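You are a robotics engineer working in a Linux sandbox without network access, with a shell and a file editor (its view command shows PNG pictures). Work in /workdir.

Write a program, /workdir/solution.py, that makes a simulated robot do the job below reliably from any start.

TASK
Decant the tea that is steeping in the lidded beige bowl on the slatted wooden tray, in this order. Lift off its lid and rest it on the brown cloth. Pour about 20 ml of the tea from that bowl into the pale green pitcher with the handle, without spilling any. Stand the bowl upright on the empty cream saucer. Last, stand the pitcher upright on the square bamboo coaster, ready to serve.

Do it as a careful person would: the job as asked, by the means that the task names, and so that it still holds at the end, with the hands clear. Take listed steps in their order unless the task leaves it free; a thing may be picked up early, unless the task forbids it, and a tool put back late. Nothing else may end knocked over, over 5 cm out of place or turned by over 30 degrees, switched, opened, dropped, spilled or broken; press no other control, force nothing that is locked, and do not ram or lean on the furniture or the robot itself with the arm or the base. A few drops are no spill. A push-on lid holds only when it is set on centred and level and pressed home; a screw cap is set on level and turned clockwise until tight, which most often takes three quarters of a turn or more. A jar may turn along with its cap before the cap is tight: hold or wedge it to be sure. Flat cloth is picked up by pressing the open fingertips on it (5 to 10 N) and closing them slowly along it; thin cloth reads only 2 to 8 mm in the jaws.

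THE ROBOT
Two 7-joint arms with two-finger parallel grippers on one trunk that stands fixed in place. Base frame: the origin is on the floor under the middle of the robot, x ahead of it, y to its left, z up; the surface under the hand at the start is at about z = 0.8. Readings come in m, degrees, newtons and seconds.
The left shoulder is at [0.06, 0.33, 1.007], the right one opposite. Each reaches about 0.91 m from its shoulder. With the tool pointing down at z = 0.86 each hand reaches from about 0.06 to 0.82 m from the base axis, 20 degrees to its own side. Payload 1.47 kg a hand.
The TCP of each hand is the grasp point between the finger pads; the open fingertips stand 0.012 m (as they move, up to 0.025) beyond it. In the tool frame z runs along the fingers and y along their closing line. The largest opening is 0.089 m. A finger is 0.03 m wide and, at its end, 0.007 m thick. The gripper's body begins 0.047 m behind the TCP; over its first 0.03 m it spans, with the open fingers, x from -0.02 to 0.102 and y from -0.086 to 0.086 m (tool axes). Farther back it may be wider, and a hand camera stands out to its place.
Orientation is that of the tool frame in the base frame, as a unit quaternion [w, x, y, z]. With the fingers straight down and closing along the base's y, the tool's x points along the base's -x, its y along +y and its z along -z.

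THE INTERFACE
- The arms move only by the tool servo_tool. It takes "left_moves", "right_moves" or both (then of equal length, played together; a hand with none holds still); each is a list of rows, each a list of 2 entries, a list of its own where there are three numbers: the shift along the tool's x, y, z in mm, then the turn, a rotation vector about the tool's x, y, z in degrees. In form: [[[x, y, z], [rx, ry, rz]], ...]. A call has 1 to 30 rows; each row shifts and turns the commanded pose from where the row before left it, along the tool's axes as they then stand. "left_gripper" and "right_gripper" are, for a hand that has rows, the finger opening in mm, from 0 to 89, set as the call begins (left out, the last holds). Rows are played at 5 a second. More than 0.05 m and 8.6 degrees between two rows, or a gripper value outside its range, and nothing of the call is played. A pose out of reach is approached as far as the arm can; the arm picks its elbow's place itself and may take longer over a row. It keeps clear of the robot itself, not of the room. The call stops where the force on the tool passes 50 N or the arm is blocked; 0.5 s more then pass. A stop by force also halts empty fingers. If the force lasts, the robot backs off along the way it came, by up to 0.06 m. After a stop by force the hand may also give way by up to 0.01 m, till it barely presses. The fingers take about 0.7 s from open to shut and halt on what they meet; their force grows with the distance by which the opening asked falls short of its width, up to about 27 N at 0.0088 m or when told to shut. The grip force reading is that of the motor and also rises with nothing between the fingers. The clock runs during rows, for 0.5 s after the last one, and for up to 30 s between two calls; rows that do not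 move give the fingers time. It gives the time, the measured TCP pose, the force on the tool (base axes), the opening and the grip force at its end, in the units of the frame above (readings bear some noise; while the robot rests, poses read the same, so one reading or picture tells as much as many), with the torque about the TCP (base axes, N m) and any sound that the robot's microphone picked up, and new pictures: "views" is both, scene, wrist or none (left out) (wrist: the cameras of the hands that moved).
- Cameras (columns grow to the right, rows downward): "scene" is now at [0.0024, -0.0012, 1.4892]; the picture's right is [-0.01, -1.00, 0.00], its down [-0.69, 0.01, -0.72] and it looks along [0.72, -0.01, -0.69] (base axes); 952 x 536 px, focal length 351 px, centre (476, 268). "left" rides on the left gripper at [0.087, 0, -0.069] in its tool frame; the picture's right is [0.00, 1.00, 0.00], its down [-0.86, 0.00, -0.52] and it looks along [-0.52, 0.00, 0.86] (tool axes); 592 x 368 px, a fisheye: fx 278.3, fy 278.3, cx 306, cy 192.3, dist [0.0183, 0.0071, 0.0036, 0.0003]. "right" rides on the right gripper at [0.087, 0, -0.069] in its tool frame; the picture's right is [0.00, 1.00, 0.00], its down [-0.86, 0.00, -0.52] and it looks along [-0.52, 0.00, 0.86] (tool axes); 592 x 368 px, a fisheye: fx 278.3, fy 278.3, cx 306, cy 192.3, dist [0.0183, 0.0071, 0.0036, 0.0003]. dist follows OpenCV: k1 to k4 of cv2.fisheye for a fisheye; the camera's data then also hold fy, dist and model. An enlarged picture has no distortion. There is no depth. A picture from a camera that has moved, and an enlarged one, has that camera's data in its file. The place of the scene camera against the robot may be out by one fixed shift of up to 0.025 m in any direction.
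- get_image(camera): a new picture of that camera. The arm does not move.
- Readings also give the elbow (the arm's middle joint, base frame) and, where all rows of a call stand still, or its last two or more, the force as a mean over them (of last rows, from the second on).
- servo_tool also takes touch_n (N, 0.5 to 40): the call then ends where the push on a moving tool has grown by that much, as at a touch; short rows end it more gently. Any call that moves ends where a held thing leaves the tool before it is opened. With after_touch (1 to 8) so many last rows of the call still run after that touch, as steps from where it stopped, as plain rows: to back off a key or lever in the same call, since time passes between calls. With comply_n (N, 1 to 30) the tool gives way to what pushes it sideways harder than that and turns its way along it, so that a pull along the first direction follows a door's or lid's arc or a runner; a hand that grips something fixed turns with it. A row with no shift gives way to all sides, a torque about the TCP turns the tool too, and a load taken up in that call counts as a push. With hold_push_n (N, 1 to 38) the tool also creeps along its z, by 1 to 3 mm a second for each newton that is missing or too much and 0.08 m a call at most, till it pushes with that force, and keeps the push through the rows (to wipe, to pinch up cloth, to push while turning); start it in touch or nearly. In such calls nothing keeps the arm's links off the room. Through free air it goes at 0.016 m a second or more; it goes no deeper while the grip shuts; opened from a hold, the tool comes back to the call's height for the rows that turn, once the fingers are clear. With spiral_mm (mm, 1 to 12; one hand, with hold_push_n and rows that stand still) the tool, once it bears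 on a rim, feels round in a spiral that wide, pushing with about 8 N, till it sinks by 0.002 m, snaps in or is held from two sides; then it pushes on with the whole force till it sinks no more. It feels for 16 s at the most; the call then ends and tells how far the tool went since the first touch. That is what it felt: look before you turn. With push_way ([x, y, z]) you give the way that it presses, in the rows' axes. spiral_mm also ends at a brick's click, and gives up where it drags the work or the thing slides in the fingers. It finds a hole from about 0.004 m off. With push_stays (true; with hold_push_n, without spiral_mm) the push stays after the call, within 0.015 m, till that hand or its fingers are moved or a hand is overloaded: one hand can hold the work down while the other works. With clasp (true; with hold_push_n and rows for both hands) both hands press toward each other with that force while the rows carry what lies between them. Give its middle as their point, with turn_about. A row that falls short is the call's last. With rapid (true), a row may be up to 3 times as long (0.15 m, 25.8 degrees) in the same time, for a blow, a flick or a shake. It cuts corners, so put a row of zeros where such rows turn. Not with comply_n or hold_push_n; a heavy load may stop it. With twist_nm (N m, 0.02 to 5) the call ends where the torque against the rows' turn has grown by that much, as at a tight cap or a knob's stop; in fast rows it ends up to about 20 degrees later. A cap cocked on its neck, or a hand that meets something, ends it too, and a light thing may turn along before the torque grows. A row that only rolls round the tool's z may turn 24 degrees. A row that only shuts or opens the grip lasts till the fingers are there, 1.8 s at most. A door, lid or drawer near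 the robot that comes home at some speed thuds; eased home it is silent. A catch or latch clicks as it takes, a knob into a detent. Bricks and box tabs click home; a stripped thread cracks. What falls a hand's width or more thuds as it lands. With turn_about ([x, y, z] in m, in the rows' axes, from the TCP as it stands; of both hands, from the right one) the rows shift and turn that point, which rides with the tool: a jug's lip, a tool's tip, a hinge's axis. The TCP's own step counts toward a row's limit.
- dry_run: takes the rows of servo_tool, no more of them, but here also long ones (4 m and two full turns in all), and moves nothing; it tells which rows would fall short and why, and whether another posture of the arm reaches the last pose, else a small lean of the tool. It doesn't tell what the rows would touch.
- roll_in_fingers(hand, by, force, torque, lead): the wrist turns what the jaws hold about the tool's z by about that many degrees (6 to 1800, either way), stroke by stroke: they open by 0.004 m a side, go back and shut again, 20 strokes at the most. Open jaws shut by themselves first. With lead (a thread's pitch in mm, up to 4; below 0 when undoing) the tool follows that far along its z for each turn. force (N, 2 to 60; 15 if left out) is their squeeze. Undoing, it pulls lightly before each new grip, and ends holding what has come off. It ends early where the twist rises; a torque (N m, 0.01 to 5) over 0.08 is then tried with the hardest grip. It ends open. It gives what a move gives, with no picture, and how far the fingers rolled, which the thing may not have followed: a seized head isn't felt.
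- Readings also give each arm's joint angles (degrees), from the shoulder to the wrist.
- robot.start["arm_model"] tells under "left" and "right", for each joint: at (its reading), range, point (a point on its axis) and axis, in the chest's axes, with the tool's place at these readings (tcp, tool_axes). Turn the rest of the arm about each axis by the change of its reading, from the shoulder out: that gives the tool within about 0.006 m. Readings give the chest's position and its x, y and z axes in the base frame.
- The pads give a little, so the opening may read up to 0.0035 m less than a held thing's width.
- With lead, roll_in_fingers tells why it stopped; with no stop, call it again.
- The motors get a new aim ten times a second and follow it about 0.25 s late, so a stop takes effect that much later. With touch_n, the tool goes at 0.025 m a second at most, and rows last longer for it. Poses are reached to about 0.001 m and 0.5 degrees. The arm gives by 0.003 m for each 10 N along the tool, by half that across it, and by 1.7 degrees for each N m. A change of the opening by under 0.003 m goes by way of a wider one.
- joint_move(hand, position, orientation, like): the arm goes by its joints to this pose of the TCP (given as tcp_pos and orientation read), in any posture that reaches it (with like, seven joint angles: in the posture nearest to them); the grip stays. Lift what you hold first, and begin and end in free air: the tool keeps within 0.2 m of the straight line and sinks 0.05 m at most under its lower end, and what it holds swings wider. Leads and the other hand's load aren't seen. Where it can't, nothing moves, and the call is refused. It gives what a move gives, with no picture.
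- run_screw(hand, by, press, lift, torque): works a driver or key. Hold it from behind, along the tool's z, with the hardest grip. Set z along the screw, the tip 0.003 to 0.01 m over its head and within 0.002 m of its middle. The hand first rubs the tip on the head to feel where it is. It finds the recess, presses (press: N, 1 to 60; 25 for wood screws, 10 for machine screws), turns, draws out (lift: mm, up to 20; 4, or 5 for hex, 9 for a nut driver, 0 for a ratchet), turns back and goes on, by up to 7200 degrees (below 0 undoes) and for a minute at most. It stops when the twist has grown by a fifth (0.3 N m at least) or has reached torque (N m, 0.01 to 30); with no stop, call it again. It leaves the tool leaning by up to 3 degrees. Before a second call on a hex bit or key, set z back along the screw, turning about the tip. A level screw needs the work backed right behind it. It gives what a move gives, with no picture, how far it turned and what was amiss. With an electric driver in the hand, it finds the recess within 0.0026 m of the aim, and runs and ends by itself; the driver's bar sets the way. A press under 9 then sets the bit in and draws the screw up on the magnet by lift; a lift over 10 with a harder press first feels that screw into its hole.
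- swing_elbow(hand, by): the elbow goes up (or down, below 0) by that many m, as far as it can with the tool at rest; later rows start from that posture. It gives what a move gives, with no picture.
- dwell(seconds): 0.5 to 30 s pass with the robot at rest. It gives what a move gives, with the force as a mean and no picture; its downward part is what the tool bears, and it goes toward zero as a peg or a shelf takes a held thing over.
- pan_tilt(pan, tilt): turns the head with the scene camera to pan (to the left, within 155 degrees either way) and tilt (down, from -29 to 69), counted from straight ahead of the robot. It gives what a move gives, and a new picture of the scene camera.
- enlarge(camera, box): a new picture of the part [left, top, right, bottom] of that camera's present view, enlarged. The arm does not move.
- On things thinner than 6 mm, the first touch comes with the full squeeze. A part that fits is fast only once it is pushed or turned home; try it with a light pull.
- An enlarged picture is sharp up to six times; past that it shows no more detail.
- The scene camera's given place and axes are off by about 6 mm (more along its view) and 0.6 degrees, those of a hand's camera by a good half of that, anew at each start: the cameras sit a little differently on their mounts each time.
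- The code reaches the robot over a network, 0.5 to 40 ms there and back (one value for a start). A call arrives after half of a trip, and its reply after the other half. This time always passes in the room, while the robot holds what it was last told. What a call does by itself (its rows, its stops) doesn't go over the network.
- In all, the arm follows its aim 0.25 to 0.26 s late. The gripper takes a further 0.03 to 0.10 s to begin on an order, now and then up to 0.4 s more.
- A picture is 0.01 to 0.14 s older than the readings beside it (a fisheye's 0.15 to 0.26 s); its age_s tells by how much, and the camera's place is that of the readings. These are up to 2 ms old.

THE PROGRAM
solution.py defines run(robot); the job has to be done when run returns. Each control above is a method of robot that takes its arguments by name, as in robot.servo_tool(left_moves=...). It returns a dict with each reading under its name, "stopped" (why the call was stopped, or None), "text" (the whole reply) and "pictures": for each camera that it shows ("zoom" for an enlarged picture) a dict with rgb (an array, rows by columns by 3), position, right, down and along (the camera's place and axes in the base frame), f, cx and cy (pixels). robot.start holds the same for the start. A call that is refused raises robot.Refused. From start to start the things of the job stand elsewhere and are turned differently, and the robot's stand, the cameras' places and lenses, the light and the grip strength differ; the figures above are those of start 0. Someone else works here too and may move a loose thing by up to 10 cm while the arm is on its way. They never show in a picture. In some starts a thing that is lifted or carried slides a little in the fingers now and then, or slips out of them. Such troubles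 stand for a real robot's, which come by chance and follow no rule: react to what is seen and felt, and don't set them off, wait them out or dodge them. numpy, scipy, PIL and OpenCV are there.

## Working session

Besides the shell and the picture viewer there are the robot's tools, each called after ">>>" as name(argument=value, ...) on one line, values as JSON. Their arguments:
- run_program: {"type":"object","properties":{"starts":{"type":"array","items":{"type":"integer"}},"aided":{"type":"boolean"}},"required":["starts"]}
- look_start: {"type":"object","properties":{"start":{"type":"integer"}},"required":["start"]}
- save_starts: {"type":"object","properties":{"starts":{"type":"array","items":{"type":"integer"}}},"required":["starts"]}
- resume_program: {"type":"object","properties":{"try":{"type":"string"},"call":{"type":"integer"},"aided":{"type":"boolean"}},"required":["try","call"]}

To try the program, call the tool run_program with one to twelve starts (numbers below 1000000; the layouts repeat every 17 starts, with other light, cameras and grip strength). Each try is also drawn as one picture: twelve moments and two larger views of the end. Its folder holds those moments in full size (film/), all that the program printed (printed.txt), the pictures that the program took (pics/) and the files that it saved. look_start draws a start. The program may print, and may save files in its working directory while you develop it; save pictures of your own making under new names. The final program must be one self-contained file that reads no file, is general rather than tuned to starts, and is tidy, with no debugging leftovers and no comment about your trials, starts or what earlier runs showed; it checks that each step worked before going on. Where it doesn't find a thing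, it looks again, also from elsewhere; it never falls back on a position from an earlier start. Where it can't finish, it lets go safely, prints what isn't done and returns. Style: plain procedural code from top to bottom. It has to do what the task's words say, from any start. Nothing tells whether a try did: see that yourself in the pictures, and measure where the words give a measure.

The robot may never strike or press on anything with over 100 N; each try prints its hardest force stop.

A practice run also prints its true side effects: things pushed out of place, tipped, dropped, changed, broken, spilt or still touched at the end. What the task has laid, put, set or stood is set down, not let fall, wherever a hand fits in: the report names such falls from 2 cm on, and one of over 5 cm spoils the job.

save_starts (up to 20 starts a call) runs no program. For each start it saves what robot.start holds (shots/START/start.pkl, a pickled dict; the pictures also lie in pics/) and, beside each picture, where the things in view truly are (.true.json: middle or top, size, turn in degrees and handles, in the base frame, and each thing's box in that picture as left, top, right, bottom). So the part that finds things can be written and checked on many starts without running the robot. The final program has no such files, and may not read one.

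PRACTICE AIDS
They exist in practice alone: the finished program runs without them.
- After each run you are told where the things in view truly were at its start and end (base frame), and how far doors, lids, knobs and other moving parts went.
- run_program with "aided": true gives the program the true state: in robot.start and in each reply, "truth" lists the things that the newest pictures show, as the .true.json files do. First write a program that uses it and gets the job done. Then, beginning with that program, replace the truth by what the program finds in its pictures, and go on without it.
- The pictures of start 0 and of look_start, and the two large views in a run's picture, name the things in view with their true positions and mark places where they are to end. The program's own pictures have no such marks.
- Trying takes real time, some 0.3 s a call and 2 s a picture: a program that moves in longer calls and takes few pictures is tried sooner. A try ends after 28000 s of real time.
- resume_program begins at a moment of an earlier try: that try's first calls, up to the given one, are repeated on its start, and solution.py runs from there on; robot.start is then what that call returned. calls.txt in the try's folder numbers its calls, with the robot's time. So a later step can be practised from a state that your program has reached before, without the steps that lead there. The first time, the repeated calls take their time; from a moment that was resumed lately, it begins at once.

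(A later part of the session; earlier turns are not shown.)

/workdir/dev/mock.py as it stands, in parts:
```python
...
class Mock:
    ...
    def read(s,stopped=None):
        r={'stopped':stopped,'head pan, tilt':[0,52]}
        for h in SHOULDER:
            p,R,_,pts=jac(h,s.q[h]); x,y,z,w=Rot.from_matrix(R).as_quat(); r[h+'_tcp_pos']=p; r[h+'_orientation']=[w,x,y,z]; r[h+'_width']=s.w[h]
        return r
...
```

```bash
cd /workdir && cat src/e_steps.py && cat dev/wrap.py dev/build.sh
```

```text
# ---------------------------------------------------------------- the steps

def look_round(job):
    """Find everything, and bring the head's camera into line with the right hand's."""
    for hand in SHOULDER:
        park(job, hand)
        picture(job, hand)
    search(job, ["bowl", "cloth", "pitcher", "coaster"])
    seen_by_head = job["place"]["bowl"]
    calibrate(job, "right")
    error = job["place"]["bowl"] - seen_by_head
    if np.linalg.norm(error) < 0.06:
        job["mount"]["scene"][:3] += error
        job["tray"] += error[:2].astype(np.float32)
        for name in "cloth", "pitcher", "coaster":
            job["place"][name] = job["place"][name] + error


def lift_lid(job, hand):
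    """Take the lid by its knob: off the bowl, or from where it has got to."""
    on_bowl = apart(job["place"].get("lid", job["place"]["bowl"]), job["place"]["bowl"]) < 0.03
    name, over_foot = ("bowl", LID_SEAT) if on_bowl else ("lid", THINGS["lid"].height)
    if pose(job, hand)[0][2] > 1.15:
        go_over(job, hand, name)
    sight(job, hand, name, lambda rim: (rim + (0.0975 - over_foot) * UP, tool_axes(bearing(hand, rim), 50)))
    foot = job["place"][name] - over_foot * UP
    heading = bearing(hand, foot)
    take(job, hand, "lid", foot, heading, foot + 0.0405 * UP - 0.004 * way(heading), tool_axes(heading, 50))
    shift(job, hand, (CARRY - foot[2]) * UP, speed=0.05)


def rest_lid(job):
    hand = handier(job["place"]["cloth"], 0.81, job["place"]["bowl"], 0.80)
    if hand == "left":
        park(job, "right")
    if not job["mount"][hand].any():
        calibrate(job, hand)
    lift_lid(job, hand)

    def facing(cloth):
        """A near cloth is met from the side, so that the wrist never stands straight."""
        return bearing(hand, cloth) + INWARD[hand] * np.interp(apart(cloth, SHOULDER[hand]), (0.6, 0.72), (35, 0))

    sight(job, hand, "cloth", lambda cloth: carrying(
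        job["load"][hand], at_height(cloth - 0.09 * way(facing(cloth)), CARRY), facing(cloth)), 0.03)
    cloth = job["place"]["cloth"]
    heading = facing(cloth)
    spot = cloth - np.clip(apart(cloth, SHOULDER[hand]) - 0.82, 0, 0.04) * way(heading)
    set_down(job, hand, spot, heading)

    pic = sight(job, hand, "lid", lambda lid: view_pose(lid, heading, 50, 0.24))
    check_stands(job, pic, "lid", "cloth", 0.05)
    if hand == "left":
        park(job, hand)


def bowl_grip(foot, heading):
    """Tool pose that cradles the bowl low on its flaring wall."""
    return foot + 0.029 * UP - 0.013 * way(heading), tool_axes(heading, 24)


def free_heading(job, pic):
    """Heading from which the open fingers best clear the cups and the saucer beside the bowl."""
    foot = job["place"]["bowl"] - LIP[2] * UP
    neighbours = []
    for name in "cup", "cup", "saucer":
        found = find(pic, name, at_height(foot, TRAY + THINGS[name].height), 0.16, job["tray"],
                     [place for place, _ in neighbours])
        if found is not None:
            neighbours.append((found, THINGS[name].size + 0.001))
            job["place"][name] = found
    fingers = np.array([[x, y, z] for x in (-0.015, 0, 0.015) for y in (-0.0515, 0.0515)
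                        for z in np.linspace(-0.045, 0.012, 20)])
    easiest = bearing("right", foot) + 55

    def merit(heading):
        place, axes = bowl_grip(foot, heading)
        points = place + fingers @ axes.T
        gaps = [np.hypot(np.maximum(np.linalg.norm((points - rim)[:, :2], axis=1) - radius, 0),
                         np.maximum(points[:, 2] - rim[2], 0)).min() for rim, radius in neighbours]
        return min(gaps + [0.008]) - 0.00005 * abs(heading - easiest)
    return max(easiest + np.arange(-90, 32, 2), key=merit)


def lift_bowl(job):
    heading = free_heading(job, go_over(job, "right", "bowl"))

    def before(rim, up=0.0):
        place, axes = bowl_grip(rim - LIP[2] * UP, heading)
        return place - 0.075 * axes[:, 2] + up * UP, axes
    rim = job["place"]["bowl"]
    move(job, "right", *before(rim, 0.06))
    sight(job, "right", "bowl", before)
    if apart(job["place"]["bowl"], rim) > 0.008:
        raise RuntimeError("the bowl has been moved")
    foot = job["place"]["bowl"] - LIP[2] * UP
    take(job, "right", "bowl", foot, heading, *bowl_grip(foot, heading))
    shift(job, "right", (CARRY - foot[2]) * UP, speed=0.05)
    picture(job, "right")


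def measure_tea(job):
    load = job["load"]["right"]
    for _ in range(2):
        pic = picture(job, "right", [166, 100, 446, 368])
        place, axes = pose(job, "right")
        up = axes @ load["axes"][:, 2]
        volume = tea_volume(pic, place + axes @ load["foot"] + LIP[2] * up, up) if pic["bowl in view"] else None
        if volume is not None:
            return volume
        shift(job, "right", 0.02 * UP)
    raise RuntimeError("can't make out the level of the tea")


def pouring_pose(job, rim, tilt, short=0.008, above=None):
    """Tool pose with the bowl tipped and its lip short of the pitcher's middle, above its rim."""
    heading = bearing("right", rim) + np.interp(apart(rim, SHOULDER["right"]), (0.25, 0.45, 0.7), (95, 62, 40))
    above = above or np.interp(tilt, (32, 45, 53), (0.045, 0.028, 0.022))
    return carrying(job["load"]["right"], rim - short * way(heading) + above * UP, heading, tilt, LIP)


def tip_bowl(job, steepest):
    """Tip the bowl over the pitcher in stages, watching how it sits; returns the tilt that it reached."""
    rim, tilt = job["place"]["pitcher"], 32.0
    for stage, rests in (steepest - 9, 0), (steepest - 3, 0), (steepest, 12):
        if opening(job, "right") < BOWL_LOW_MM - 2:
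            break
        tilts = [*np.linspace(tilt, stage, int(abs(stage - tilt)) + 2)[1:]] + [stage] * (rests + 1)
        play(job, "right", [pouring_pose(job, rim, t) for t in tilts])
        picture(job, "right")
        tilt = np.degrees(np.arccos(pose(job, "right")[1][2] @ job["load"]["right"]["axes"][:, 2]))
    play(job, "right", [pouring_pose(job, rim, t) for t in [*np.linspace(tilt, 32, 9)[1:], 32, 32, 32]])
    return tilt


def pour_tea(job):
    def level_beside():
        move(job, "right", *pouring_pose(job, job["place"]["pitcher"], 0, 0.085, 0.12), spin=20)
        play(job, "right", [pose(job, "right")] * 4)
        return measure_tea(job)

    lift_bowl(job)
    left = level_beside()
    keep = job.setdefault("tea at first", left) - WANTED_ML
    tilt = POUR_TILT - (keep - POUR_LEFT_ML) / POUR_ML_PER_DEGREE
    for _ in range(4):
        if left < keep + 1.75:
            break
        if opening(job, "right") < BOWL_LOW_MM:
            raise RuntimeError("the bowl has ridden up in the fingers and needs a new grip")
        sight(job, "right", "pitcher", lambda rim: pouring_pose(job, rim, 26, 0.085, 0.075))
        sight(job, "right", "pitcher", lambda rim: pouring_pose(job, rim, 32), 0.005)
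        reached = tip_bowl(job, tilt)
        left = level_beside()
        tilt = reached + min((left - keep) / POUR_ML_PER_DEGREE, 8)
    print(f"Poured {job['tea at first'] - left:.0f} ml.")
    if abs(left - keep) > 5:
        raise RuntimeError(f"that is not about {WANTED_ML:.0f} ml")


def stand_bowl(job):
    if not job["load"]["right"]:
        lift_bowl(job)
    if "saucer" not in job["place"]:
        search(job, ["saucer"])

    def over(saucer, short=0.0, tilt=0.0):
        heading = bearing("right", saucer) + 50
        return carrying(job["load"]["right"], at_height(saucer - short * way(heading), CARRY), heading, tilt)
    move(job, "right", *over(job["place"]["saucer"], 0.14))
    sight(job, "right", "saucer", lambda saucer: over(saucer, 0.14, 30))
    saucer = job["place"]["saucer"]
    heading = bearing("right", saucer) + 50
    move(job, "right", *over(saucer), speed=0.1)
    set_down(job, "right", at_height(saucer, TRAY + WELL), heading)

    pic = sight(job, "right", "bowl", lambda rim: view_pose(rim, heading, 20, 0.16))
    if fit_free_rim(pic, "bowl", job["place"]["bowl"], UP)[1][2] < np.cos(np.radians(8)):
        raise RuntimeError("the bowl does not stand upright")
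    check_stands(job, pic, "bowl", "saucer", 0.008)


def stand_pitcher(job):
    hand = handier(job["place"]["pitcher"], 0.65, job["place"]["coaster"], 0.70)
    if hand == "left":
        park(job, "right")
    handle = handle_heading(go_over(job, hand, "pitcher"), job["place"]["pitcher"])
    if handle is None:
        raise RuntimeError("can't see the pitcher's handle")
    rim = job["place"]["pitcher"]
    offset = np.clip((handle - bearing(hand, rim) + 90) % 180 - 90, -65, 65)
    heading = bearing(hand, rim) + offset
    axes = tool_axes(heading, 90)
    move(job, hand, rim + 0.08 * UP, axes, **{hand + "_gripper": 89})
    sight(job, hand, "pitcher", lambda seen: (seen + 0.04 * UP, axes))
    if apart(job["place"]["pitcher"], rim) > 0.012:
        raise RuntimeError("the pitcher has been moved")
    rim = job["place"]["pitcher"]
    foot = rim - THINGS["pitcher"].height * UP
    take(job, hand, "pitcher", foot, heading, foot + PITCHER_HOLD * UP, axes)
    load = job["load"][hand]

    def facing(coaster):
        """Sideways where the reach allows, so that the handle points past the tray."""
        aside = np.interp(apart(coaster, SHOULDER[hand]), (0.55, 0.68), (85, 0))
        return bearing(hand, coaster) + np.copysign(aside, offset)

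    coaster = job["place"]["coaster"]
    if apart(foot, coaster) > 0.13:
        move(job, hand, *carrying(load, at_height(foot, OVER_COUNTER), heading), speed=0.05)
        foot, heading = coaster + (foot - coaster) * 0.11 / apart(foot, coaster), facing(coaster)
        move(job, hand, *carrying(load, at_height(foot, OVER_COUNTER), heading), speed=0.1)
    move(job, hand, *carrying(load, at_height(foot, OVER_COASTER), heading), speed=0.05)
    sight(job, hand, "coaster", lambda coaster: carrying(
        load, at_height(coaster - 0.055 * way(facing(coaster)), OVER_COASTER), facing(coaster)))
    coaster = job["place"]["coaster"]
    set_down(job, hand, at_height(coaster, COUNTER + WELL), facing(coaster))

    axes = pose(job, hand)[1]
    pic = sight(job, hand, "pitcher", lambda seen: (seen + 0.09 * UP, axes))
    check_stands(job, pic, "pitcher", "coaster", 0.012)
    park(job, hand)


def attempt(job, action):
    """Carry out an action; False, with the reason printed, if it failed."""
    try:
        action(job)
        return True
    except (RuntimeError, job["robot"].Refused) as trouble:
        print(f"{action.__name__}: {trouble}")
        return False


def run(robot):
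    job = {"robot": robot, "now": robot.start, "place": {}, "tray": None, "grey": {},
           "mount": {camera: np.zeros(6) for camera in ("scene", "left", "right")},
           "load": {"right": None, "left": None}}
    steps = [(look_round, "finding the things"), (rest_lid, "lid on the cloth"),
             (pour_tea, "tea in the pitcher"), (stand_bowl, "bowl on the saucer"),
             (stand_pitcher, "pitcher on the coaster")]
    for index, (step, _) in enumerate(steps):
        for _ in range(6):
            if attempt(job, step):
                break
            attempt(job, let_go) or attempt(job, let_go)
        else:
            print("Not done: " + ", ".join(what for _, what in steps[index:]) + ".")
            return
    print("The tea is decanted and ready to serve.")


# ======== development wrapper (logging only)
import pickle, builtins, traceback, time
_D = {"T": {}, "n": 0, "clock": 0, "q": None, "job": None, "pic": None}
_TN = {'bowl':'gaiwan bowl','saucer':'gaiwan saucer','pitcher':'tea pitcher','coaster':'bamboo coaster','cloth':'tea cloth','lid':'gaiwan lid'}
def _log(*a, show=False):
    with open('log.txt', 'a') as f: builtins.print('%.1f' % _D["clock"], *a, file=f)
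    if show: builtins.print('%.0f' % _D["clock"], *a)
def print(*a): _log(*a, show=True)
def _r(x, k=1000, d=1): return (np.round(np.asarray(x, float) * k, d) + 0).tolist()
def _true(n):
    t = _D["T"].get(_TN.get(n))
    if t is None: return None
    c = np.array(t['centre'])
    return c - 0.0135 * way(t['yaw']) if n == 'pitcher' else c
class _Proxy:
    def __init__(s, robot): s.r = robot; s.start = robot.start; s.Refused = robot.Refused; s.note(robot.start)
    def note(s, r):
        job = _D["job"]; held = {l["name"]: h for h, l in job["load"].items() if l} if job else {}
        for t in r.get('truth', []):
            n = {v: k for k, v in _TN.items()}.get(t['name'])
            if not n:
                o = _D.setdefault('O', {}).setdefault(t['name'], [])
                if all(np.linalg.norm(np.subtract(c, t['centre'])) > 0.005 for c in o):
                    if len(o) > (t['name'] in ('tea cup',)): _log('OTHER', t['name'], o[-1], t['centre'])
                    o.append(t['centre'])
                continue
            o = _D["T"].get(t['name']); _D["T"][t['name']] = t
            if n in held:
                p, R = pose({'now': r if 'right_tcp_pos' in r else job['now']}, held[n]); q = R.T @ (t['centre'] - p)
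                _log('     held', n, _r(q, d=0), t['tilt'], t['yaw'])
                if _D["q"] and _D["q"][0] == n and np.linalg.norm(q - _D["q"][1]) > 0.0027: _log('SLID', n, _r(_D["q"][1], d=0), _r(q, d=0), t['tilt'], show=True)
                _D["q"] = (n, q); _D["held " + n] = True
            elif _D.pop("held " + n, None): _D["q"] = None; _log('     now at', n, t['centre'], t['tilt'])
            elif o and np.linalg.norm(np.subtract(o['centre'], t['centre'])) > 0.0035: _log('MOVED', n, o['centre'], t['centre'], t.get('tilt'), show=True)
    def __getattr__(s, name):
        def call(**k):
            r = getattr(s.r, name)(**k); _D["clock"] = r.get('clock', _D["clock"])
            where = '/'.join(f.name for f in traceback.extract_stack()[:-1] if f.name in globals() and f.name not in ('run', '_run', 'attempt', 'play', 'move'))
            h = k.get('hand') or ('left' if 'left_moves' in k else 'right')
            if name in ('servo_tool', 'joint_move'):
                _log(where, h[0], _r(r[h + '_tcp_pos']), _r(r[h + '_joint angles'], 1, 0), r[h + '_force'], r[h + '_width'], r[h + '_gripper_force'], [r[x] for x in r if 'sound' in x or 'hear' in x] or '', (r['stopped'] or '')[:150])
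                if r['stopped'] and 'as was asked' not in r['stopped']: _log('STOP', where, r['stopped'][:200], show=True)
            s.note(r)
            if name in ('get_image', 'enlarge'):
                _D["n"] += 1; z = dict(r['pictures']['zoom' if name == 'enlarge' else k['camera']]); job = _D["job"]
                z.update(cam=k['camera'], read={a: b for a, b in job["now"].items() if a not in ('pictures', 'text', 'truth')}, truth=dict(_D["T"]), job=pickle.loads(pickle.dumps({a: b for a, b in job.items() if a not in ('robot', 'now')})))
                z['rgb'] = cv2.imencode('.png', z['rgb'])[1]
                pickle.dump(z, open('%02d_%s.pkl' % (_D["n"], where.split('/')[0]), 'wb')); _log('   picture', _D["n"], where, k['camera'])
            return r
        return call
_attempt, _find, _follow, _tea, _handle, _run, _calibrate = attempt, find, follow_bowl, tea_volume, handle_heading, run, calibrate
def attempt(job, action): _D["job"] = job; _log('=====', action.__name__); return _attempt(job, action)
def find(pic, name, *a):
    p = _find(pic, name, *a); t = _true(name)
    _log('   find', name, None if p is None else _r(p), 'score %.2f' % _D.get('score', 0), 'err', None if p is None or t is None else _r((p - t)[:2])); return p
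def follow_bowl(pic, load, place, axes):
    ok = _follow(pic, load, place, axes); up = axes @ load["axes"][:, 2]; t = _true('bowl')
    _log('   follow', ok, _r(load["foot"]), 'tilt %.1f side %.1f' % (np.degrees(np.arccos(min(1, up[2]))), np.degrees(load["axes"][1, 2])), 'err', None if t is None else _r(place + axes @ load["foot"] + 0.028 * up - t)); return ok
def tea_volume(*a): v = _tea(*a); _log('   tea', v); return v
def handle_heading(*a): v = _handle(*a); _log('   handle', v, _D["T"].get('tea pitcher', {}).get('yaw')); return v
def calibrate(job, hand):
    _calibrate(job, hand); t = _true('bowl'); _log('   mount', _r(job["mount"][hand][:3]), _r(job["mount"][hand][3:], 57.3, 2), 'err', None if t is None else _r((job["place"]["bowl"] - t)[:2]))
_measure = measure_tea
def measure_tea(job):
    v = _measure(job)
    if WEIGH:
        w = [job['robot'].dwell(seconds=30)['right_mean force'][2] for _ in range(WEIGH)]
        _log('tea', v, 'weight', w, 'g %.1f' % (-np.mean(w) / 0.00981), show=True)
    return v
WEIGH = 0
def run(robot): _run(_Proxy(robot))
#!/bin/bash
cd /workdir; cat src/a_head.py src/b_geom.py src/c_pics.py src/d_arm.py src/e_steps.py > dev/prog.py
if [ "$1" = log ]; then sed 's/^    if scores.max() < least_score:/    _D["score"] = scores.max()\n&/' dev/prog.py | cat - dev/wrap.py > solution.py; elif [ "$1" = final ]; then cp dev/prog.py solution.py; fi
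```

```bash
cd /workdir && cat src/b_geom.py src/c_pics.py
```

```text
# ---------------------------------------------------------------- geometry

def way(heading):
    return np.array([np.cos(np.radians(heading)), np.sin(np.radians(heading)), 0.0])


def tool_axes(heading, pitch):
    """Tool frame whose fingers point along heading, pitch below level, with the camera on top."""
    c, s = np.cos(np.radians(pitch)), np.sin(np.radians(pitch))
    x, z = s * way(heading) + c * UP, c * way(heading) - s * UP
    return np.column_stack([x, np.cross(z, x), z])


def thing_axes(heading, tilt=0.0):
    """Forward, left and up of a thing that faces heading and is tipped forward by tilt."""
    return Rotation.from_euler("ZY", [heading, tilt], degrees=True).as_matrix()


def view_pose(target, heading, pitch, distance):
    """Tool pose from which the hand's camera looks straight at target."""
    axes = tool_axes(heading, pitch)
    return target - axes @ (CAMERA_PLACE + distance * CAMERA_VIEW), axes


def carrying(load, place, heading, tilt=0.0, point=(0, 0, 0)):
    """Tool pose that brings a point of the load (in its own axes, from its foot) to place."""
    frame = thing_axes(heading, tilt)
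    axes = frame @ load["axes"].T
    return place - frame @ point - axes @ load["foot"], axes


def bearing(hand, place):
    dx, dy = place[:2] - SHOULDER[hand]
    return np.degrees(np.arctan2(dy, dx))


def apart(a, b):
    """Level distance between two places."""
    return np.linalg.norm(np.asarray(a)[:2] - np.asarray(b)[:2])


def at_height(place, z):
    return np.array([place[0], place[1], z])


def spokes(count, axis=UP):
    """Unit vectors all round an axis."""
    u = np.cross([0.0, 1.0, 0.0], axis)
    u /= np.linalg.norm(u)
    angles = np.linspace(0, 2 * np.pi, count, endpoint=False)[:, None]
    return np.cos(angles) * u + np.sin(angles) * np.cross(axis, u)


# ---------------------------------------------------------------- pictures

def prepare(raw, carrier):
    """A picture as the finders use it. carrier holds the axes of what the camera is mounted on."""
    tone = np.log(cv2.GaussianBlur(raw["rgb"].astype(np.float32), (0, 0), 0.8) + 4)
    pic = {
        "tone": tone, "hidden": np.zeros(tone.shape[:2], np.uint8), "carrier": carrier,
        "position": np.array(raw["position"], float),
        "axes": np.column_stack([raw["right"], raw["down"], raw["along"]]),
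        "focal": np.array([raw["f"], raw.get("fy", raw["f"])]),
        "middle": np.array([raw["cx"], raw["cy"]]) - 0.5,
        "dist": raw["dist"] if raw.get("model") == "fisheye" else None,
    }
    if pic["dist"] is not None:
        rows, columns = np.indices(tone.shape[:2])
        pic["hidden"][np.hypot(columns - raw["cx"], rows - raw["cy"]) > 1.05 * raw["f"]] = 1
    return pic


def remount(pic, error):
    """The picture with its camera shifted and turned by a mounting error, given in the carrier's axes."""
    return dict(pic, position=pic["position"] + pic["carrier"] @ error[:3],
                axes=Rotation.from_rotvec(pic["carrier"] @ error[3:]).as_matrix() @ pic["axes"])


def project(pic, points):
    d = (points - pic["position"]) @ pic["axes"]
    if pic["dist"] is None:
        scale = 1 / np.maximum(d[..., 2], 1e-3)
    else:
        off = np.hypot(d[..., 0], d[..., 1]) + 1e-9
        angle = np.arctan2(off, d[..., 2])
        scale = angle * np.polyval([*pic["dist"][::-1], 1], angle ** 2) / off
    return pic["middle"] + pic["focal"] * d[..., :2] * scale[..., None]


def read_pixels(pic, pixels):
    """Log colours at a 2-D array of pixels, and which of them are in view."""
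    pixels = np.clip(pixels, -9, 9999).astype(np.float32)
    tone = cv2.remap(pic["tone"], pixels, None, cv2.INTER_LINEAR, borderMode=cv2.BORDER_REPLICATE)
    hidden = cv2.remap(pic["hidden"], pixels, None, cv2.INTER_NEAREST, borderValue=1)
    return tone, hidden == 0


def hide(pic, points):
    """Mark what lies behind the hull of these points as not in view."""
    cv2.fillConvexPoly(pic["hidden"], cv2.convexHull(project(pic, points).astype(np.int32)), 1)


def hide_round(pic, name, foot, up):
    radius, height = THINGS[name].size + 0.005, THINGS[name].height
    hide(pic, np.vstack([foot + share * height * up + radius * spokes(24, up) for share in (0.3, 1)]))


def plan_grid(middle, half, step):
    steps = np.arange(-round(half / step), round(half / step) + 1) * step
    x, y = np.meshgrid(steps, steps, indexing="ij")
    return middle + np.stack([x, y, 0 * x], -1)


def counter_grey(pic):
    """Log colour of the bare counter before the robot, the reference for all colours."""
    tone, seen = read_pixels(pic, project(pic, plan_grid(np.array([0.42, 0.0, COUNTER]), 0.2, 0.005)))
    red, green, blue = tone[seen].T
    return np.median(green) + np.array([np.median(red - green), 0, np.median(blue - green)], np.float32)


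def exposure(pic):
    """How much lighter than the reference the bare counter shows in this picture."""
    tone, seen = read_pixels(pic, project(pic, plan_grid(np.array([0.45, 0.0, COUNTER]), 0.4, 0.005)))
    bare = seen & has_colour(tone, "grey")
    return np.median(tone[bare][:, 1]) if bare.sum() > 200 else 0.0


def has_colour(tone, colour):
    red, blue = tone[..., 0] - tone[..., 1], tone[..., 2] - tone[..., 1]
    values = np.degrees(np.arctan2(red, -blue)), np.hypot(red, blue), tone[..., 1]
    return np.all([(low < v) & (v < high) for v, (low, high) in zip(values, COLOURS[colour])], axis=0)


# ---------------------------------------------------------------- finding things in a picture

def tray_outline(pic):
    """Corners of the largest red patch at the tray's height, or None."""
    grid = plan_grid(np.array([0.6, 0.0, TRAY]), 0.6, 0.005)
    tone, seen = read_pixels(pic, project(pic, grid))
    red = cv2.morphologyEx((has_colour(tone, "red") & seen).astype(np.uint8), cv2.MORPH_CLOSE, np.ones((5, 5)))
    count, labels, stats, _ = cv2.connectedComponentsWithStats(red)
    areas = stats[1:, cv2.CC_STAT_AREA] * 0.005 ** 2
    if count < 2 or areas.max() < 0.03:
        return None
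    return cv2.convexHull(grid[labels == 1 + areas.argmax()][:, :2].astype(np.float32))[:, 0]


def within(outline, grid):
    step = grid[1, 0, 0] - grid[0, 0, 0]
    corners = np.round((outline - grid[0, 0, :2]) / step)[:, ::-1].astype(np.int32)
    return cv2.fillConvexPoly(np.zeros(grid.shape[:2], np.uint8), corners, 1) > 0


def round_scores(pic, grid, name, least_seen):
    """For each grid point, how much of a circle about it looks like the thing's rim.

    A disc ends in an edge; a ring is paler than what lies on both sides of it.
    """
    colour, outline, radius = THINGS[name][:3]
    step = grid[1, 0, 0] - grid[0, 0, 0]
    tone, seen = read_pixels(pic, project(pic, grid))
    coloured, light = has_colour(tone, colour), tone[..., 0].copy()
    hits, views = np.zeros(seen.shape), np.zeros(seen.shape)
    for spoke in spokes(48):
        def at(image, beyond):
            return np.roll(image, np.round(-(radius + beyond) * spoke[:2] / step).astype(int), (0, 1))
        if outline == "ring":
            strength = np.minimum((at(light, 0) - at(light, 0.005)) / 0.2, (at(light, 0) - at(light, -0.006)) / 0.1)
        else:
            strength = np.abs(at(tone, -step) - at(tone, step)).sum(-1) / 0.5
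        in_view = at(seen, 0.004) & at(seen, -max(THINGS[name].insets))
        hits += np.clip(strength, 0, 1) * in_view * np.all([at(coloured, -d) for d in THINGS[name].insets], axis=0)
        views += in_view
    return hits / np.maximum(views, 48 * least_seen)


def square_scores(pic, grid, name, least_seen):
    """For each grid point, how well a square about it has the thing's colour, with bare counter around it."""
    colour, _, half = THINGS[name][:3]
    step = grid[1, 0, 0] - grid[0, 0, 0]
    tone, seen = read_pixels(pic, project(pic, grid))
    coloured, bare, seen = np.float32([has_colour(tone, colour) & seen, has_colour(tone, "grey") & seen, seen])
    offsets = plan_grid(np.zeros(3), 1.42 * (half + 0.015), step)

    def share(image, area):
        weights = area / area.sum()
        return cv2.filter2D(image, -1, weights) / np.maximum(cv2.filter2D(seen, -1, weights), least_seen)

    scores = []
    for turn in np.arange(0, 90, 7.5):
        extent = np.maximum(abs(offsets @ way(turn)), abs(offsets @ way(turn + 90)))
        scores.append(share(coloured, extent < half) * share(bare, (extent >= half) & (extent < half + 0.015)))
    return np.max(scores, axis=0)


def rim_marks(pic, name, middle, axis, window):
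    """Where each spoke crosses the thing's rim, within window of the given circle: (offsets, pixels, normals)."""
    colour, outline, radius = THINGS[name][:3]
    offsets = radius * spokes(96, axis)
    pixels = project(pic, middle + offsets)
    along = np.roll(pixels, -1, 0) - np.roll(pixels, 1, 0)
    normals = along[:, ::-1] * [-1, 1] / np.linalg.norm(along, axis=1, keepdims=True)
    scale = pic["focal"][0] / np.linalg.norm(middle - pic["position"])
    lines = pixels[:, None] + np.arange(-window * scale - 1, window * scale + 1, 0.25)[:, None] * normals[:, None]
    tone, seen = read_pixels(pic, lines)
    if outline == "ring":
        strength = tone[:, 2:-2, 0]
    else:
        inward = read_pixels(pic, lines[:, 2:-2] - 0.003 * scale * normals[:, None])[0]
        light = np.exp(2.2 * tone)  # undoing the gamma keeps a blurred edge in its place
        strength = np.linalg.norm(light[:, 4:] - light[:, :-4], axis=-1) * (0.2 + has_colour(inward, colour))
    best = np.where(seen[:, 4:] & seen[:, :-4], strength, -np.inf).argmax(1) + 2
    keep = read_pixels(pic, pixels[:, None] + np.array([[-2], [2]]) * normals[:, None])[1].all(1)
    return offsets[keep], lines[np.arange(len(lines)), best][keep], normals[keep]


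def misfit(pic, marks, middle, turn=(0, 0, 0)):
    """Pixels by which a circle, turned about its middle, misses its marks."""
    offsets, pixels, normals = marks
    return ((project(pic, middle + offsets @ Rotation.from_rotvec(turn).as_matrix().T) - pixels) * normals).sum(1)


def solve(residuals, start):
    return least_squares(residuals, start, loss="cauchy", f_scale=0.6, x_scale=0.001)


def fit_level_rim(pic, name, middle, free=np.eye(2, 3)):
    """Middle of a level rim, from a near guess that may be off along the free directions."""
    for window in (0.006, 0.003, 0.0015):
        marks = rim_marks(pic, name, middle, UP, window)
        if len(marks[0]) >= 12:
            middle = middle + solve(lambda x: misfit(pic, marks, middle + x @ free), np.zeros(len(free))).x @ free
    return middle


def fit_free_rim(pic, name, middle, axis):
    """Middle and axis of a rim in any pose, from a near guess, and the share of its marks that fit."""
    for window in (0.016, 0.010, 0.006, 0.003, 0.0015):
        marks = rim_marks(pic, name, middle, axis, window)
        if len(marks[0]) < 30:
            return middle, axis, 0.0
        across = 20 * spokes(4, axis)[:2]
        fit = solve(lambda x: misfit(pic, marks, middle + x[:3], x[3:] @ across), np.zeros(5))
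        middle, axis = middle + fit.x[:3], Rotation.from_rotvec(fit.x[3:] @ across).apply(axis)
    return middle, axis, np.mean(abs(fit.fun) < 0.003 * pic["focal"][0])


def find(pic, name, near, reach, tray, shun=()):
    """Middle of the thing's outline, at near's height and within reach of near, or None."""
    _, outline, size, height, _, least_score = THINGS[name]
    wide = reach > 0.2
    grid = plan_grid(near, reach + 1.5 * size, 0.004 if wide else 0.002)
    scores = (square_scores if outline == "square" else round_scores)(pic, grid, name, 0.9 if wide else 0.33)
    scores *= np.linalg.norm(grid - near, axis=-1) <= reach
    scores *= within(tray, grid) == (near[2] - height > (COUNTER + TRAY) / 2)
    for place in shun:
        scores *= np.linalg.norm((grid - place)[..., :2], axis=-1) > size
    best = grid[np.unravel_index(scores.argmax(), scores.shape)]
    if scores.max() < least_score:
        return None
    return best if outline == "square" else fit_level_rim(pic, name, best)


def handle_heading(pic, rim):
    """Direction in which the pitcher's handle stands out, seen from straight above, or None."""
    headings = np.arange(0, 360, 2.0)
    points = rim - 0.015 * UP + np.array([[r * way(h) for r in np.arange(0.050, 0.066, 0.001)] for h in headings])
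    tone, seen = read_pixels(pic, project(pic, points))
    green = (has_colour(tone, "green") & seen).mean(1)
    green = np.mean([np.roll(green, k) for k in range(-3, 4)], axis=0)
    return headings[green.argmax()] if green.max() > 0.15 else None


def tea_volume(pic, rim, axis):
    """Tea in the level bowl: the volume whose surface ends where the wall turns dark, or None."""
    volumes = np.arange(TEA_ML[0], TEA_ML[-1], 0.25)
    middles = rim - np.interp(volumes, TEA_ML, TEA_DEPTH)[:, None, None] * axis
    radii = np.interp(volumes, TEA_ML, TEA_RADIUS)[:, None, None]
    contrast = np.zeros(len(volumes))
    for shift in plan_grid(np.zeros(3), 0.0015, 0.0005).reshape(-1, 3):
        inside, outside = (read_pixels(pic, project(pic, middles + shift + (radii + side) * spokes(60)))[0]
                           for side in (-0.0003, 0.0003))
        step = np.clip(outside[..., 1] - inside[..., 1], 0, 0.2) * has_colour(outside, "wall")
        contrast = np.maximum(contrast, step.mean(1))
    return volumes[contrast.argmax()] if contrast.max() > 0.05 else None
```

```bash
cd /workdir && sed -i "s/'attempt', 'play', 'move'))/'attempt', 'play', 'move', 'servo'))/" dev/wrap.py && dev/build.sh log && python -c "import ast;ast.parse(open('solution.py').read())" && ls runs | tail -5
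```

```text
027_start62
028_start62
029_start62
030_start55
031_start54
```

>>> run_program(starts=[61,62,63,54], aided=true)

```text
start 61: the program ran to its end; ended at 221 s after 120 calls; force stops 0; side effects: none; picture: runs/032_start61/film.png
truly, at the start (base frame, m): gaiwan lid middle [0.674, -0.227, 0.909], turned -90.0 degrees; tea cloth middle [0.563, 0.232, 0.803]; gaiwan bowl middle [0.674, -0.227, 0.878], turned -90.0 degrees; tea pitcher middle [0.392, 0.028, 0.837], turned -98.0 degrees; gaiwan saucer middle [0.756, -0.203, 0.857], turned -90.0 degrees; bamboo coaster middle [0.472, -0.278, 0.804], turned 43.0 degrees; third tassel lock tip middle [0.536, -0.226, 0.842], turned to 0.1 degrees (shut -80.0, open 80.0); fourth tassel lock tip middle [0.538, -0.234, 0.842], turned to 0.0 degrees (shut -80.0, open 80.0); fifth tassel lock tip middle [0.538, -0.241, 0.84], turned to 0.0 degrees (shut -80.0, open 80.0); second tassel lock tip middle [0.537, -0.219, 0.843], turned to 0.1 degrees (shut -80.0, open 80.0); fourth tassel lock middle [0.568, -0.237, 0.858], turned to -0.1 degrees (shut -80.0, open 80.0); first tassel lock tip middle [0.535, -0.211, 0.841], turned to 1.1 degrees (shut -80.0, open 80.0); third tassel lock middle [0.568, -0.232, 0.858], turned to -0.1 degrees (shut -80.0, open 80.0); fifth tassel lock middle [0.568, -0.241, 0.857], turned to -0.1 degrees (shut -80.0, open 80.0); second tassel lock middle [0.569, -0.228, 0.858], turned to -0.1 degrees (shut -80.0, open 80.0); first tassel lock middle [0.569, -0.223, 0.857], turned to -0.1 degrees (shut -80.0, open 80.0)
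truly, at the end (base frame, m): gaiwan lid middle [0.563, 0.234, 0.816], turned -53.0 degrees; tea cloth middle [0.563, 0.232, 0.803]; gaiwan bowl middle [0.754, -0.205, 0.882], turned -112.0 degrees; tea pitcher middle [0.473, -0.293, 0.841], turned -83.0 degrees; gaiwan saucer middle [0.756, -0.203, 0.857], turned -90.0 degrees; bamboo coaster middle [0.472, -0.278, 0.804], turned 43.0 degrees; fifth tassel lock middle [0.564, -0.246, 0.857], turned to 1.2 degrees (shut -80.0, open 80.0); fourth tassel lock middle [0.564, -0.242, 0.858], turned to 1.0 degrees (shut -80.0, open 80.0); third tassel lock middle [0.564, -0.237, 0.858], turned to 1.1 degrees (shut -80.0, open 80.0); second tassel lock middle [0.565, -0.233, 0.858], turned to 1.2 degrees (shut -80.0, open 80.0); first tassel lock middle [0.565, -0.229, 0.857], turned to 1.3 degrees (shut -80.0, open 80.0); tassel middle [0.591, -0.244, 0.859], turned to -0.1 degrees (shut -70.0, open 70.0); fifth tassel lock tip middle [0.534, -0.246, 0.84], turned to -0.0 degrees (shut -80.0, open 80.0); fourth tassel lock tip middle [0.535, -0.239, 0.842], turned to -0.1 degrees (shut -80.0, open 80.0); third tassel lock tip middle [0.532, -0.232, 0.842], turned to 1.1 degrees (shut -80.0, open 80.0); tea scale tare button middle [0.502, 0.465, 0.819], slid to -0.0 (shut 0.0, open 0.002)
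truly, parts that move: third tassel lock tip turns from -80 (shut) to 80 (open) degrees: 0.1 at the start, 0.1 to 1.1 on the way, 1.1 at the end; fourth tassel lock tip turns from -80 (shut) to 80 (open) degrees: 0 at the start, -0.1 to 0.2 on the way, -0.1 at the end; fifth tassel lock tip turns from -80 (shut) to 80 (open) degrees: 0 at the start, 0 to 0.2 on the way, -0 at the end; second tassel lock tip turns from -80 (shut) to 80 (open) degrees: 0.1 at the start, 0.1 to 1 on the way, 1 at the end; fourth tassel lock turns from -80 (shut) to 80 (open) degrees: -0.1 at the start, -1 to 1 on the way, 1 at the end; first tassel lock tip turns from -80 (shut) to 80 (open) degrees: 1.1 at the start, 1.1 to 2.8 on the way, 2.8 at the end; third tassel lock turns from -80 (shut) to 80 (open) degrees: -0.1 at the start, -0.2 to 1.1 on the way, 1.1 at the end; fifth tassel lock turns from -80 (shut) to 80 (open) degrees: -0.1 at the start, -2.2 to 1.2 on the way, 1.2 at the end
105 Poured 21 ml.
113 SLID bowl [2.0, 0.0, 11.0] [-27.0, -2.0, 70.0] 41
113 SLID bowl [-27.0, -2.0, 70.0] [-38.0, -3.0, 83.0] 48
116 SLID bowl [-38.0, -3.0, 83.0] [-102.0, -44.0, -100.0] 8
118 stand_bowl: the bowl is not in the fingers
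221 The tea is decanted and ready to serve.

start 62: the program ran to its end; ended at 269 s after 197 calls; force stops 0; side effects: gaiwan tipped; spilled 3 ml, and the words allow no drop; gaiwan was dropped, not set down; picture: runs/032_start62/film.png
truly, at the start (base frame, m): gaiwan lid middle [0.674, -0.177, 0.909], turned -90.0 degrees; tea cloth middle [0.563, 0.282, 0.803]; gaiwan bowl middle [0.674, -0.177, 0.878], turned -90.0 degrees; tea pitcher middle [0.444, -0.098, 0.837], turned 175.0 degrees; gaiwan saucer middle [0.756, -0.153, 0.857], turned -90.0 degrees; bamboo coaster middle [0.326, -0.238, 0.804], turned 73.0 degrees; fifth tassel lock tip middle [0.538, -0.191, 0.84], turned to 0.0 degrees (shut -80.0, open 80.0); fourth tassel lock tip middle [0.538, -0.184, 0.842], turned to 0.0 degrees (shut -80.0, open 80.0); third tassel lock tip middle [0.536, -0.176, 0.842], turned to 0.1 degrees (shut -80.0, open 80.0); fifth tassel lock middle [0.568, -0.191, 0.857], turned to -0.1 degrees (shut -80.0, open 80.0); fourth tassel lock middle [0.568, -0.187, 0.858], turned to -0.1 degrees (shut -80.0, open 80.0); second tassel lock tip middle [0.537, -0.169, 0.843], turned to 0.1 degrees (shut -80.0, open 80.0); third tassel lock middle [0.568, -0.182, 0.858], turned to -0.1 degrees (shut -80.0, open 80.0); first tassel lock tip middle [0.535, -0.161, 0.841], turned to 1.1 degrees (shut -80.0, open 80.0); first tassel lock middle [0.569, -0.173, 0.857], turned to -0.1 degrees (shut -80.0, open 80.0); tassel middle [0.595, -0.189, 0.858], turned to 0.0 degrees (shut -70.0, open 70.0)
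truly, at the end (base frame, m): gaiwan lid middle [0.562, 0.284, 0.816], turned -52.0 degrees; tea cloth middle [0.563, 0.282, 0.803]; gaiwan bowl middle [0.691, -0.205, 0.88], turned -96.0 degrees; tea pitcher middle [0.444, -0.098, 0.837], turned 175.0 degrees; gaiwan saucer middle [0.756, -0.152, 0.857], turned -89.0 degrees; bamboo coaster middle [0.326, -0.238, 0.804], turned 73.0 degrees; fifth tassel lock middle [0.567, -0.194, 0.857], turned to -1.2 degrees (shut -80.0, open 80.0); fourth tassel lock middle [0.567, -0.19, 0.858], turned to -1.3 degrees (shut -80.0, open 80.0); third tassel lock middle [0.567, -0.185, 0.858], turned to -1.3 degrees (shut -80.0, open 80.0); tea scale tare button middle [0.502, 0.515, 0.819], slid to -0.0 (shut 0.0, open 0.002); second tassel lock middle [0.568, -0.18, 0.858], turned to -1.2 degrees (shut -80.0, open 80.0); tassel middle [0.594, -0.192, 0.858], turned to 0.8 degrees (shut -70.0, open 70.0); fifth tassel lock tip middle [0.536, -0.194, 0.841], turned to -0.3 degrees (shut -80.0, open 80.0); first tassel lock middle [0.568, -0.176, 0.857], turned to -1.2 degrees (shut -80.0, open 80.0); fourth tassel lock tip middle [0.537, -0.187, 0.842], turned to -0.4 degrees (shut -80.0, open 80.0); tea spoon middle [0.56, 0.43, 0.807], turned -4.0 degrees
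truly, parts that move: fifth tassel lock tip turns from -80 (shut) to 80 (open) degrees: 0 at the start, -0.3 to 0 on the way, -0.3 at the end; fourth tassel lock tip turns from -80 (shut) to 80 (open) degrees: 0 at the start, -0.4 to 0 on the way, -0.4 at the end; third tassel lock tip turns from -80 (shut) to 80 (open) degrees: 0.1 at the start, 0.1 to 0.7 on the way, 0.7 at the end; fifth tassel lock turns from -80 (shut) to 80 (open) degrees: -0.1 at the start, -1.2 to -0.1 on the way, -1.2 at the end; fourth tassel lock turns from -80 (shut) to 80 (open) degrees: -0.1 at the start, -1.3 to -0.1 on the way, -1.3 at the end; second tassel lock tip turns from -80 (shut) to 80 (open) degrees: 0.1 at the start, 0.1 to 0.2 on the way, 0.2 at the end; third tassel lock turns from -80 (shut) to 80 (open) degrees: -0.1 at the start, -1.3 to -0.1 on the way, -1.3 at the end; first tassel lock tip turns from -80 (shut) to 80 (open) degrees: 1.1 at the start, 1.1 to 1.4 on the way, 1.4 at the end
98 SLID bowl [8.0, -1.0, 13.0] [12.0, 0.0, 15.0] 51
105 pour_tea: the bowl has ridden up in the fingers and needs a new grip
172 SLID bowl [4.0, 0.0, 12.0] [11.0, 0.0, 15.0] 30
175 SLID bowl [11.0, 0.0, 15.0] [14.0, 0.0, 16.0] 2
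176 pour_tea: the bowl has ridden up in the fingers and needs a new grip
180 STOP let_go stopped in row 11 (right hand): the held thing left the tool; the commanded pose is now the measured one
180 SLID bowl [14.0, -1.0, 16.0] [-68.0, 52.0, 40.0] 55
182 SLID bowl [-68.0, 52.0, 40.0] [-73.0, 28.0, 34.0] 57
184 let_go: the bowl is not in the fingers
207 pour_tea: can't get a steady view of the bowl
226 pour_tea: can't get a steady view of the bowl
247 pour_tea: can't get a steady view of the bowl
266 pour_tea: can't get a steady view of the bowl
269 Not done: tea in the pitcher, bowl on the saucer, pitcher on the coaster.

start 63: the program ran to its end; ended at 250 s after 136 calls; force stops 0; side effects: none; picture: runs/032_start63/film.png
truly, at the start (base frame, m): gaiwan lid middle [0.674, -0.226, 0.909], turned -90.0 degrees; tea cloth middle [0.563, 0.232, 0.803]; gaiwan bowl middle [0.674, -0.226, 0.878], turned -90.0 degrees; tea pitcher middle [0.315, 0.162, 0.837], turned -42.0 degrees; gaiwan saucer middle [0.756, -0.202, 0.857], turned -90.0 degrees; bamboo coaster middle [0.441, -0.324, 0.804], turned 161.0 degrees; third tassel lock tip middle [0.536, -0.226, 0.842], turned to 0.1 degrees (shut -80.0, open 80.0); second tassel lock tip middle [0.537, -0.219, 0.843], turned to 0.1 degrees (shut -80.0, open 80.0); first tassel lock tip middle [0.535, -0.211, 0.841], turned to 1.1 degrees (shut -80.0, open 80.0); fourth tassel lock tip middle [0.539, -0.233, 0.842], turned to 0.0 degrees (shut -80.0, open 80.0); fifth tassel lock tip middle [0.538, -0.241, 0.84], turned to 0.0 degrees (shut -80.0, open 80.0); third tassel lock middle [0.568, -0.232, 0.858], turned to -0.1 degrees (shut -80.0, open 80.0); second tassel lock middle [0.569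, -0.227, 0.858], turned to -0.1 degrees (shut -80.0, open 80.0); fifth tassel lock middle [0.568, -0.241, 0.857], turned to -0.1 degrees (shut -80.0, open 80.0); first tassel lock middle [0.569, -0.223, 0.857], turned to -0.1 degrees (shut -80.0, open 80.0); tea cup middle [0.61, -0.055, 0.866], turned -90.0 degrees
truly, at the end (base frame, m): gaiwan lid middle [0.559, 0.234, 0.816], turned -55.0 degrees; tea cloth middle [0.563, 0.232, 0.803]; gaiwan bowl middle [0.757, -0.202, 0.882], turned -102.0 degrees; tea pitcher middle [0.441, -0.338, 0.841], turned -86.0 degrees; gaiwan saucer middle [0.755, -0.202, 0.857], turned -90.0 degrees; bamboo coaster middle [0.441, -0.324, 0.804], turned 161.0 degrees; fifth tassel lock middle [0.568, -0.241, 0.857], turned to -0.4 degrees (shut -80.0, open 80.0); fourth tassel lock middle [0.568, -0.237, 0.858], turned to -0.5 degrees (shut -80.0, open 80.0); third tassel lock middle [0.568, -0.232, 0.858], turned to -0.5 degrees (shut -80.0, open 80.0); second tassel lock middle [0.569, -0.227, 0.858], turned to -0.4 degrees (shut -80.0, open 80.0); tassel middle [0.595, -0.239, 0.858], turned to 0.2 degrees (shut -70.0, open 70.0); first tassel lock middle [0.569, -0.223, 0.857], turned to -0.4 degrees (shut -80.0, open 80.0); fifth tassel lock tip middle [0.538, -0.241, 0.841], turned to -0.0 degrees (shut -80.0, open 80.0); tea scale tare button middle [0.502, 0.465, 0.819], slid to -0.0 (shut 0.0, open 0.002); fourth tassel lock tip middle [0.538, -0.233, 0.842], turned to -0.0 degrees (shut -80.0, open 80.0); third tassel lock tip middle [0.536, -0.226, 0.842], turned to 0.2 degrees (shut -80.0, open 80.0)
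truly, parts that move: third tassel lock tip turns from -80 (shut) to 80 (open) degrees: 0.1 at the start, 0.1 to 0.2 on the way, 0.2 at the end; second tassel lock tip turns from -80 (shut) to 80 (open) degrees: 0.1 at the start, 0.1 to 0.2 on the way, 0.2 at the end; first tassel lock tip turns from -80 (shut) to 80 (open) degrees: 1.1 at the start, 1.1 to 1.3 on the way, 1.3 at the end; fourth tassel lock tip turns from -80 (shut) to 80 (open) degrees: 0 at the start, 0 to 0 on the way, -0 at the end; fifth tassel lock tip turns from -80 (shut) to 80 (open) degrees: 0 at the start, 0 to 0 on the way, -0 at the end; third tassel lock turns from -80 (shut) to 80 (open) degrees: -0.1 at the start, -0.5 to -0.1 on the way, -0.5 at the end; second tassel lock turns from -80 (shut) to 80 (open) degrees: -0.1 at the start, -0.4 to -0.1 on the way, -0.4 at the end; fifth tassel lock turns from -80 (shut) to 80 (open) degrees: -0.1 at the start, -0.4 to -0.1 on the way, -0.4 at the end
38 rest_lid: the lid is not in the fingers
67 SLID lid [-14.0, 0.0, 26.0] [-17.0, 0.0, 25.0] 8
134 SLID bowl [8.0, -1.0, 15.0] [11.0, 0.0, 16.0] 33
173 Poured 21 ml.
250 The tea is decanted and ready to serve.

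start 54: the program ran to its end; ended at 177 s after 96 calls; force stops 0; side effects: none; picture: runs/032_start54/film.png
truly, at the start (base frame, m): gaiwan lid middle [0.674, -0.177, 0.909], turned -90.0 degrees; tea cloth middle [0.563, 0.282, 0.803]; gaiwan bowl middle [0.674, -0.177, 0.878], turned -90.0 degrees; tea pitcher middle [0.404, 0.03, 0.837], turned -91.0 degrees; gaiwan saucer middle [0.756, -0.153, 0.857], turned -90.0 degrees; bamboo coaster middle [0.469, -0.311, 0.804], turned -2.0 degrees; third tassel lock tip middle [0.536, -0.176, 0.842], turned to 0.1 degrees (shut -80.0, open 80.0); second tassel lock tip middle [0.537, -0.169, 0.843], turned to 0.1 degrees (shut -80.0, open 80.0); fourth tassel lock tip middle [0.538, -0.184, 0.842], turned to 0.0 degrees (shut -80.0, open 80.0); first tassel lock tip middle [0.535, -0.161, 0.841], turned to 1.1 degrees (shut -80.0, open 80.0); fifth tassel lock tip middle [0.538, -0.191, 0.84], turned to 0.0 degrees (shut -80.0, open 80.0); third tassel lock middle [0.568, -0.182, 0.858], turned to -0.1 degrees (shut -80.0, open 80.0); fourth tassel lock middle [0.568, -0.187, 0.858], turned to -0.1 degrees (shut -80.0, open 80.0); fifth tassel lock middle [0.568, -0.191, 0.857], turned to -0.1 degrees (shut -80.0, open 80.0); second tassel lock middle [0.569, -0.178, 0.858], turned to -0.1 degrees (shut -80.0, open 80.0); first tassel lock middle [0.569, -0.173, 0.857], turned to -0.1 degrees (shut -80.0, open 80.0)
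truly, at the end (base frame, m): gaiwan lid middle [0.561, 0.284, 0.816], turned -52.0 degrees; tea cloth middle [0.563, 0.282, 0.803]; gaiwan bowl middle [0.755, -0.151, 0.882], turned -96.0 degrees; tea pitcher middle [0.472, -0.324, 0.841], turned -86.0 degrees; gaiwan saucer middle [0.754, -0.152, 0.857], turned -89.0 degrees; bamboo coaster middle [0.469, -0.311, 0.804], turned -2.0 degrees; fifth tassel lock middle [0.568, -0.191, 0.857], turned to -0.3 degrees (shut -80.0, open 80.0); fourth tassel lock middle [0.568, -0.187, 0.858], turned to -0.3 degrees (shut -80.0, open 80.0); third tassel lock middle [0.568, -0.182, 0.858], turned to -0.3 degrees (shut -80.0, open 80.0); tea scale tare button middle [0.502, 0.515, 0.819], slid to -0.0 (shut 0.0, open 0.002); second tassel lock middle [0.569, -0.178, 0.858], turned to -0.3 degrees (shut -80.0, open 80.0); tassel middle [0.595, -0.189, 0.858], turned to 0.1 degrees (shut -70.0, open 70.0); first tassel lock middle [0.569, -0.173, 0.857], turned to -0.3 degrees (shut -80.0, open 80.0); fifth tassel lock tip middle [0.538, -0.191, 0.841], turned to -0.0 degrees (shut -80.0, open 80.0); fourth tassel lock tip middle [0.538, -0.184, 0.842], turned to -0.0 degrees (shut -80.0, open 80.0); tea spoon middle [0.56, 0.43, 0.807], turned -4.0 degrees
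truly, parts that move: third tassel lock tip turns from -80 (shut) to 80 (open) degrees: 0.1 at the start, 0.1 to 0.2 on the way, 0.2 at the end; second tassel lock tip turns from -80 (shut) to 80 (open) degrees: 0.1 at the start, 0.1 to 0.2 on the way, 0.2 at the end; fourth tassel lock tip turns from -80 (shut) to 80 (open) degrees: 0 at the start, 0 to 0 on the way, -0 at the end; first tassel lock tip turns from -80 (shut) to 80 (open) degrees: 1.1 at the start, 1.1 to 1.3 on the way, 1.3 at the end; fifth tassel lock tip turns from -80 (shut) to 80 (open) degrees: 0 at the start, 0 to 0 on the way, -0 at the end; third tassel lock turns from -80 (shut) to 80 (open) degrees: -0.1 at the start, -0.3 to -0.1 on the way, -0.3 at the end; fourth tassel lock turns from -80 (shut) to 80 (open) degrees: -0.1 at the start, -0.3 to -0.1 on the way, -0.3 at the end; fifth tassel lock turns from -80 (shut) to 80 (open) degrees: -0.1 at the start, -0.3 to -0.1 on the way, -0.3 at the end
105 Poured 20 ml.
177 The tea is decanted and ready to serve.
```

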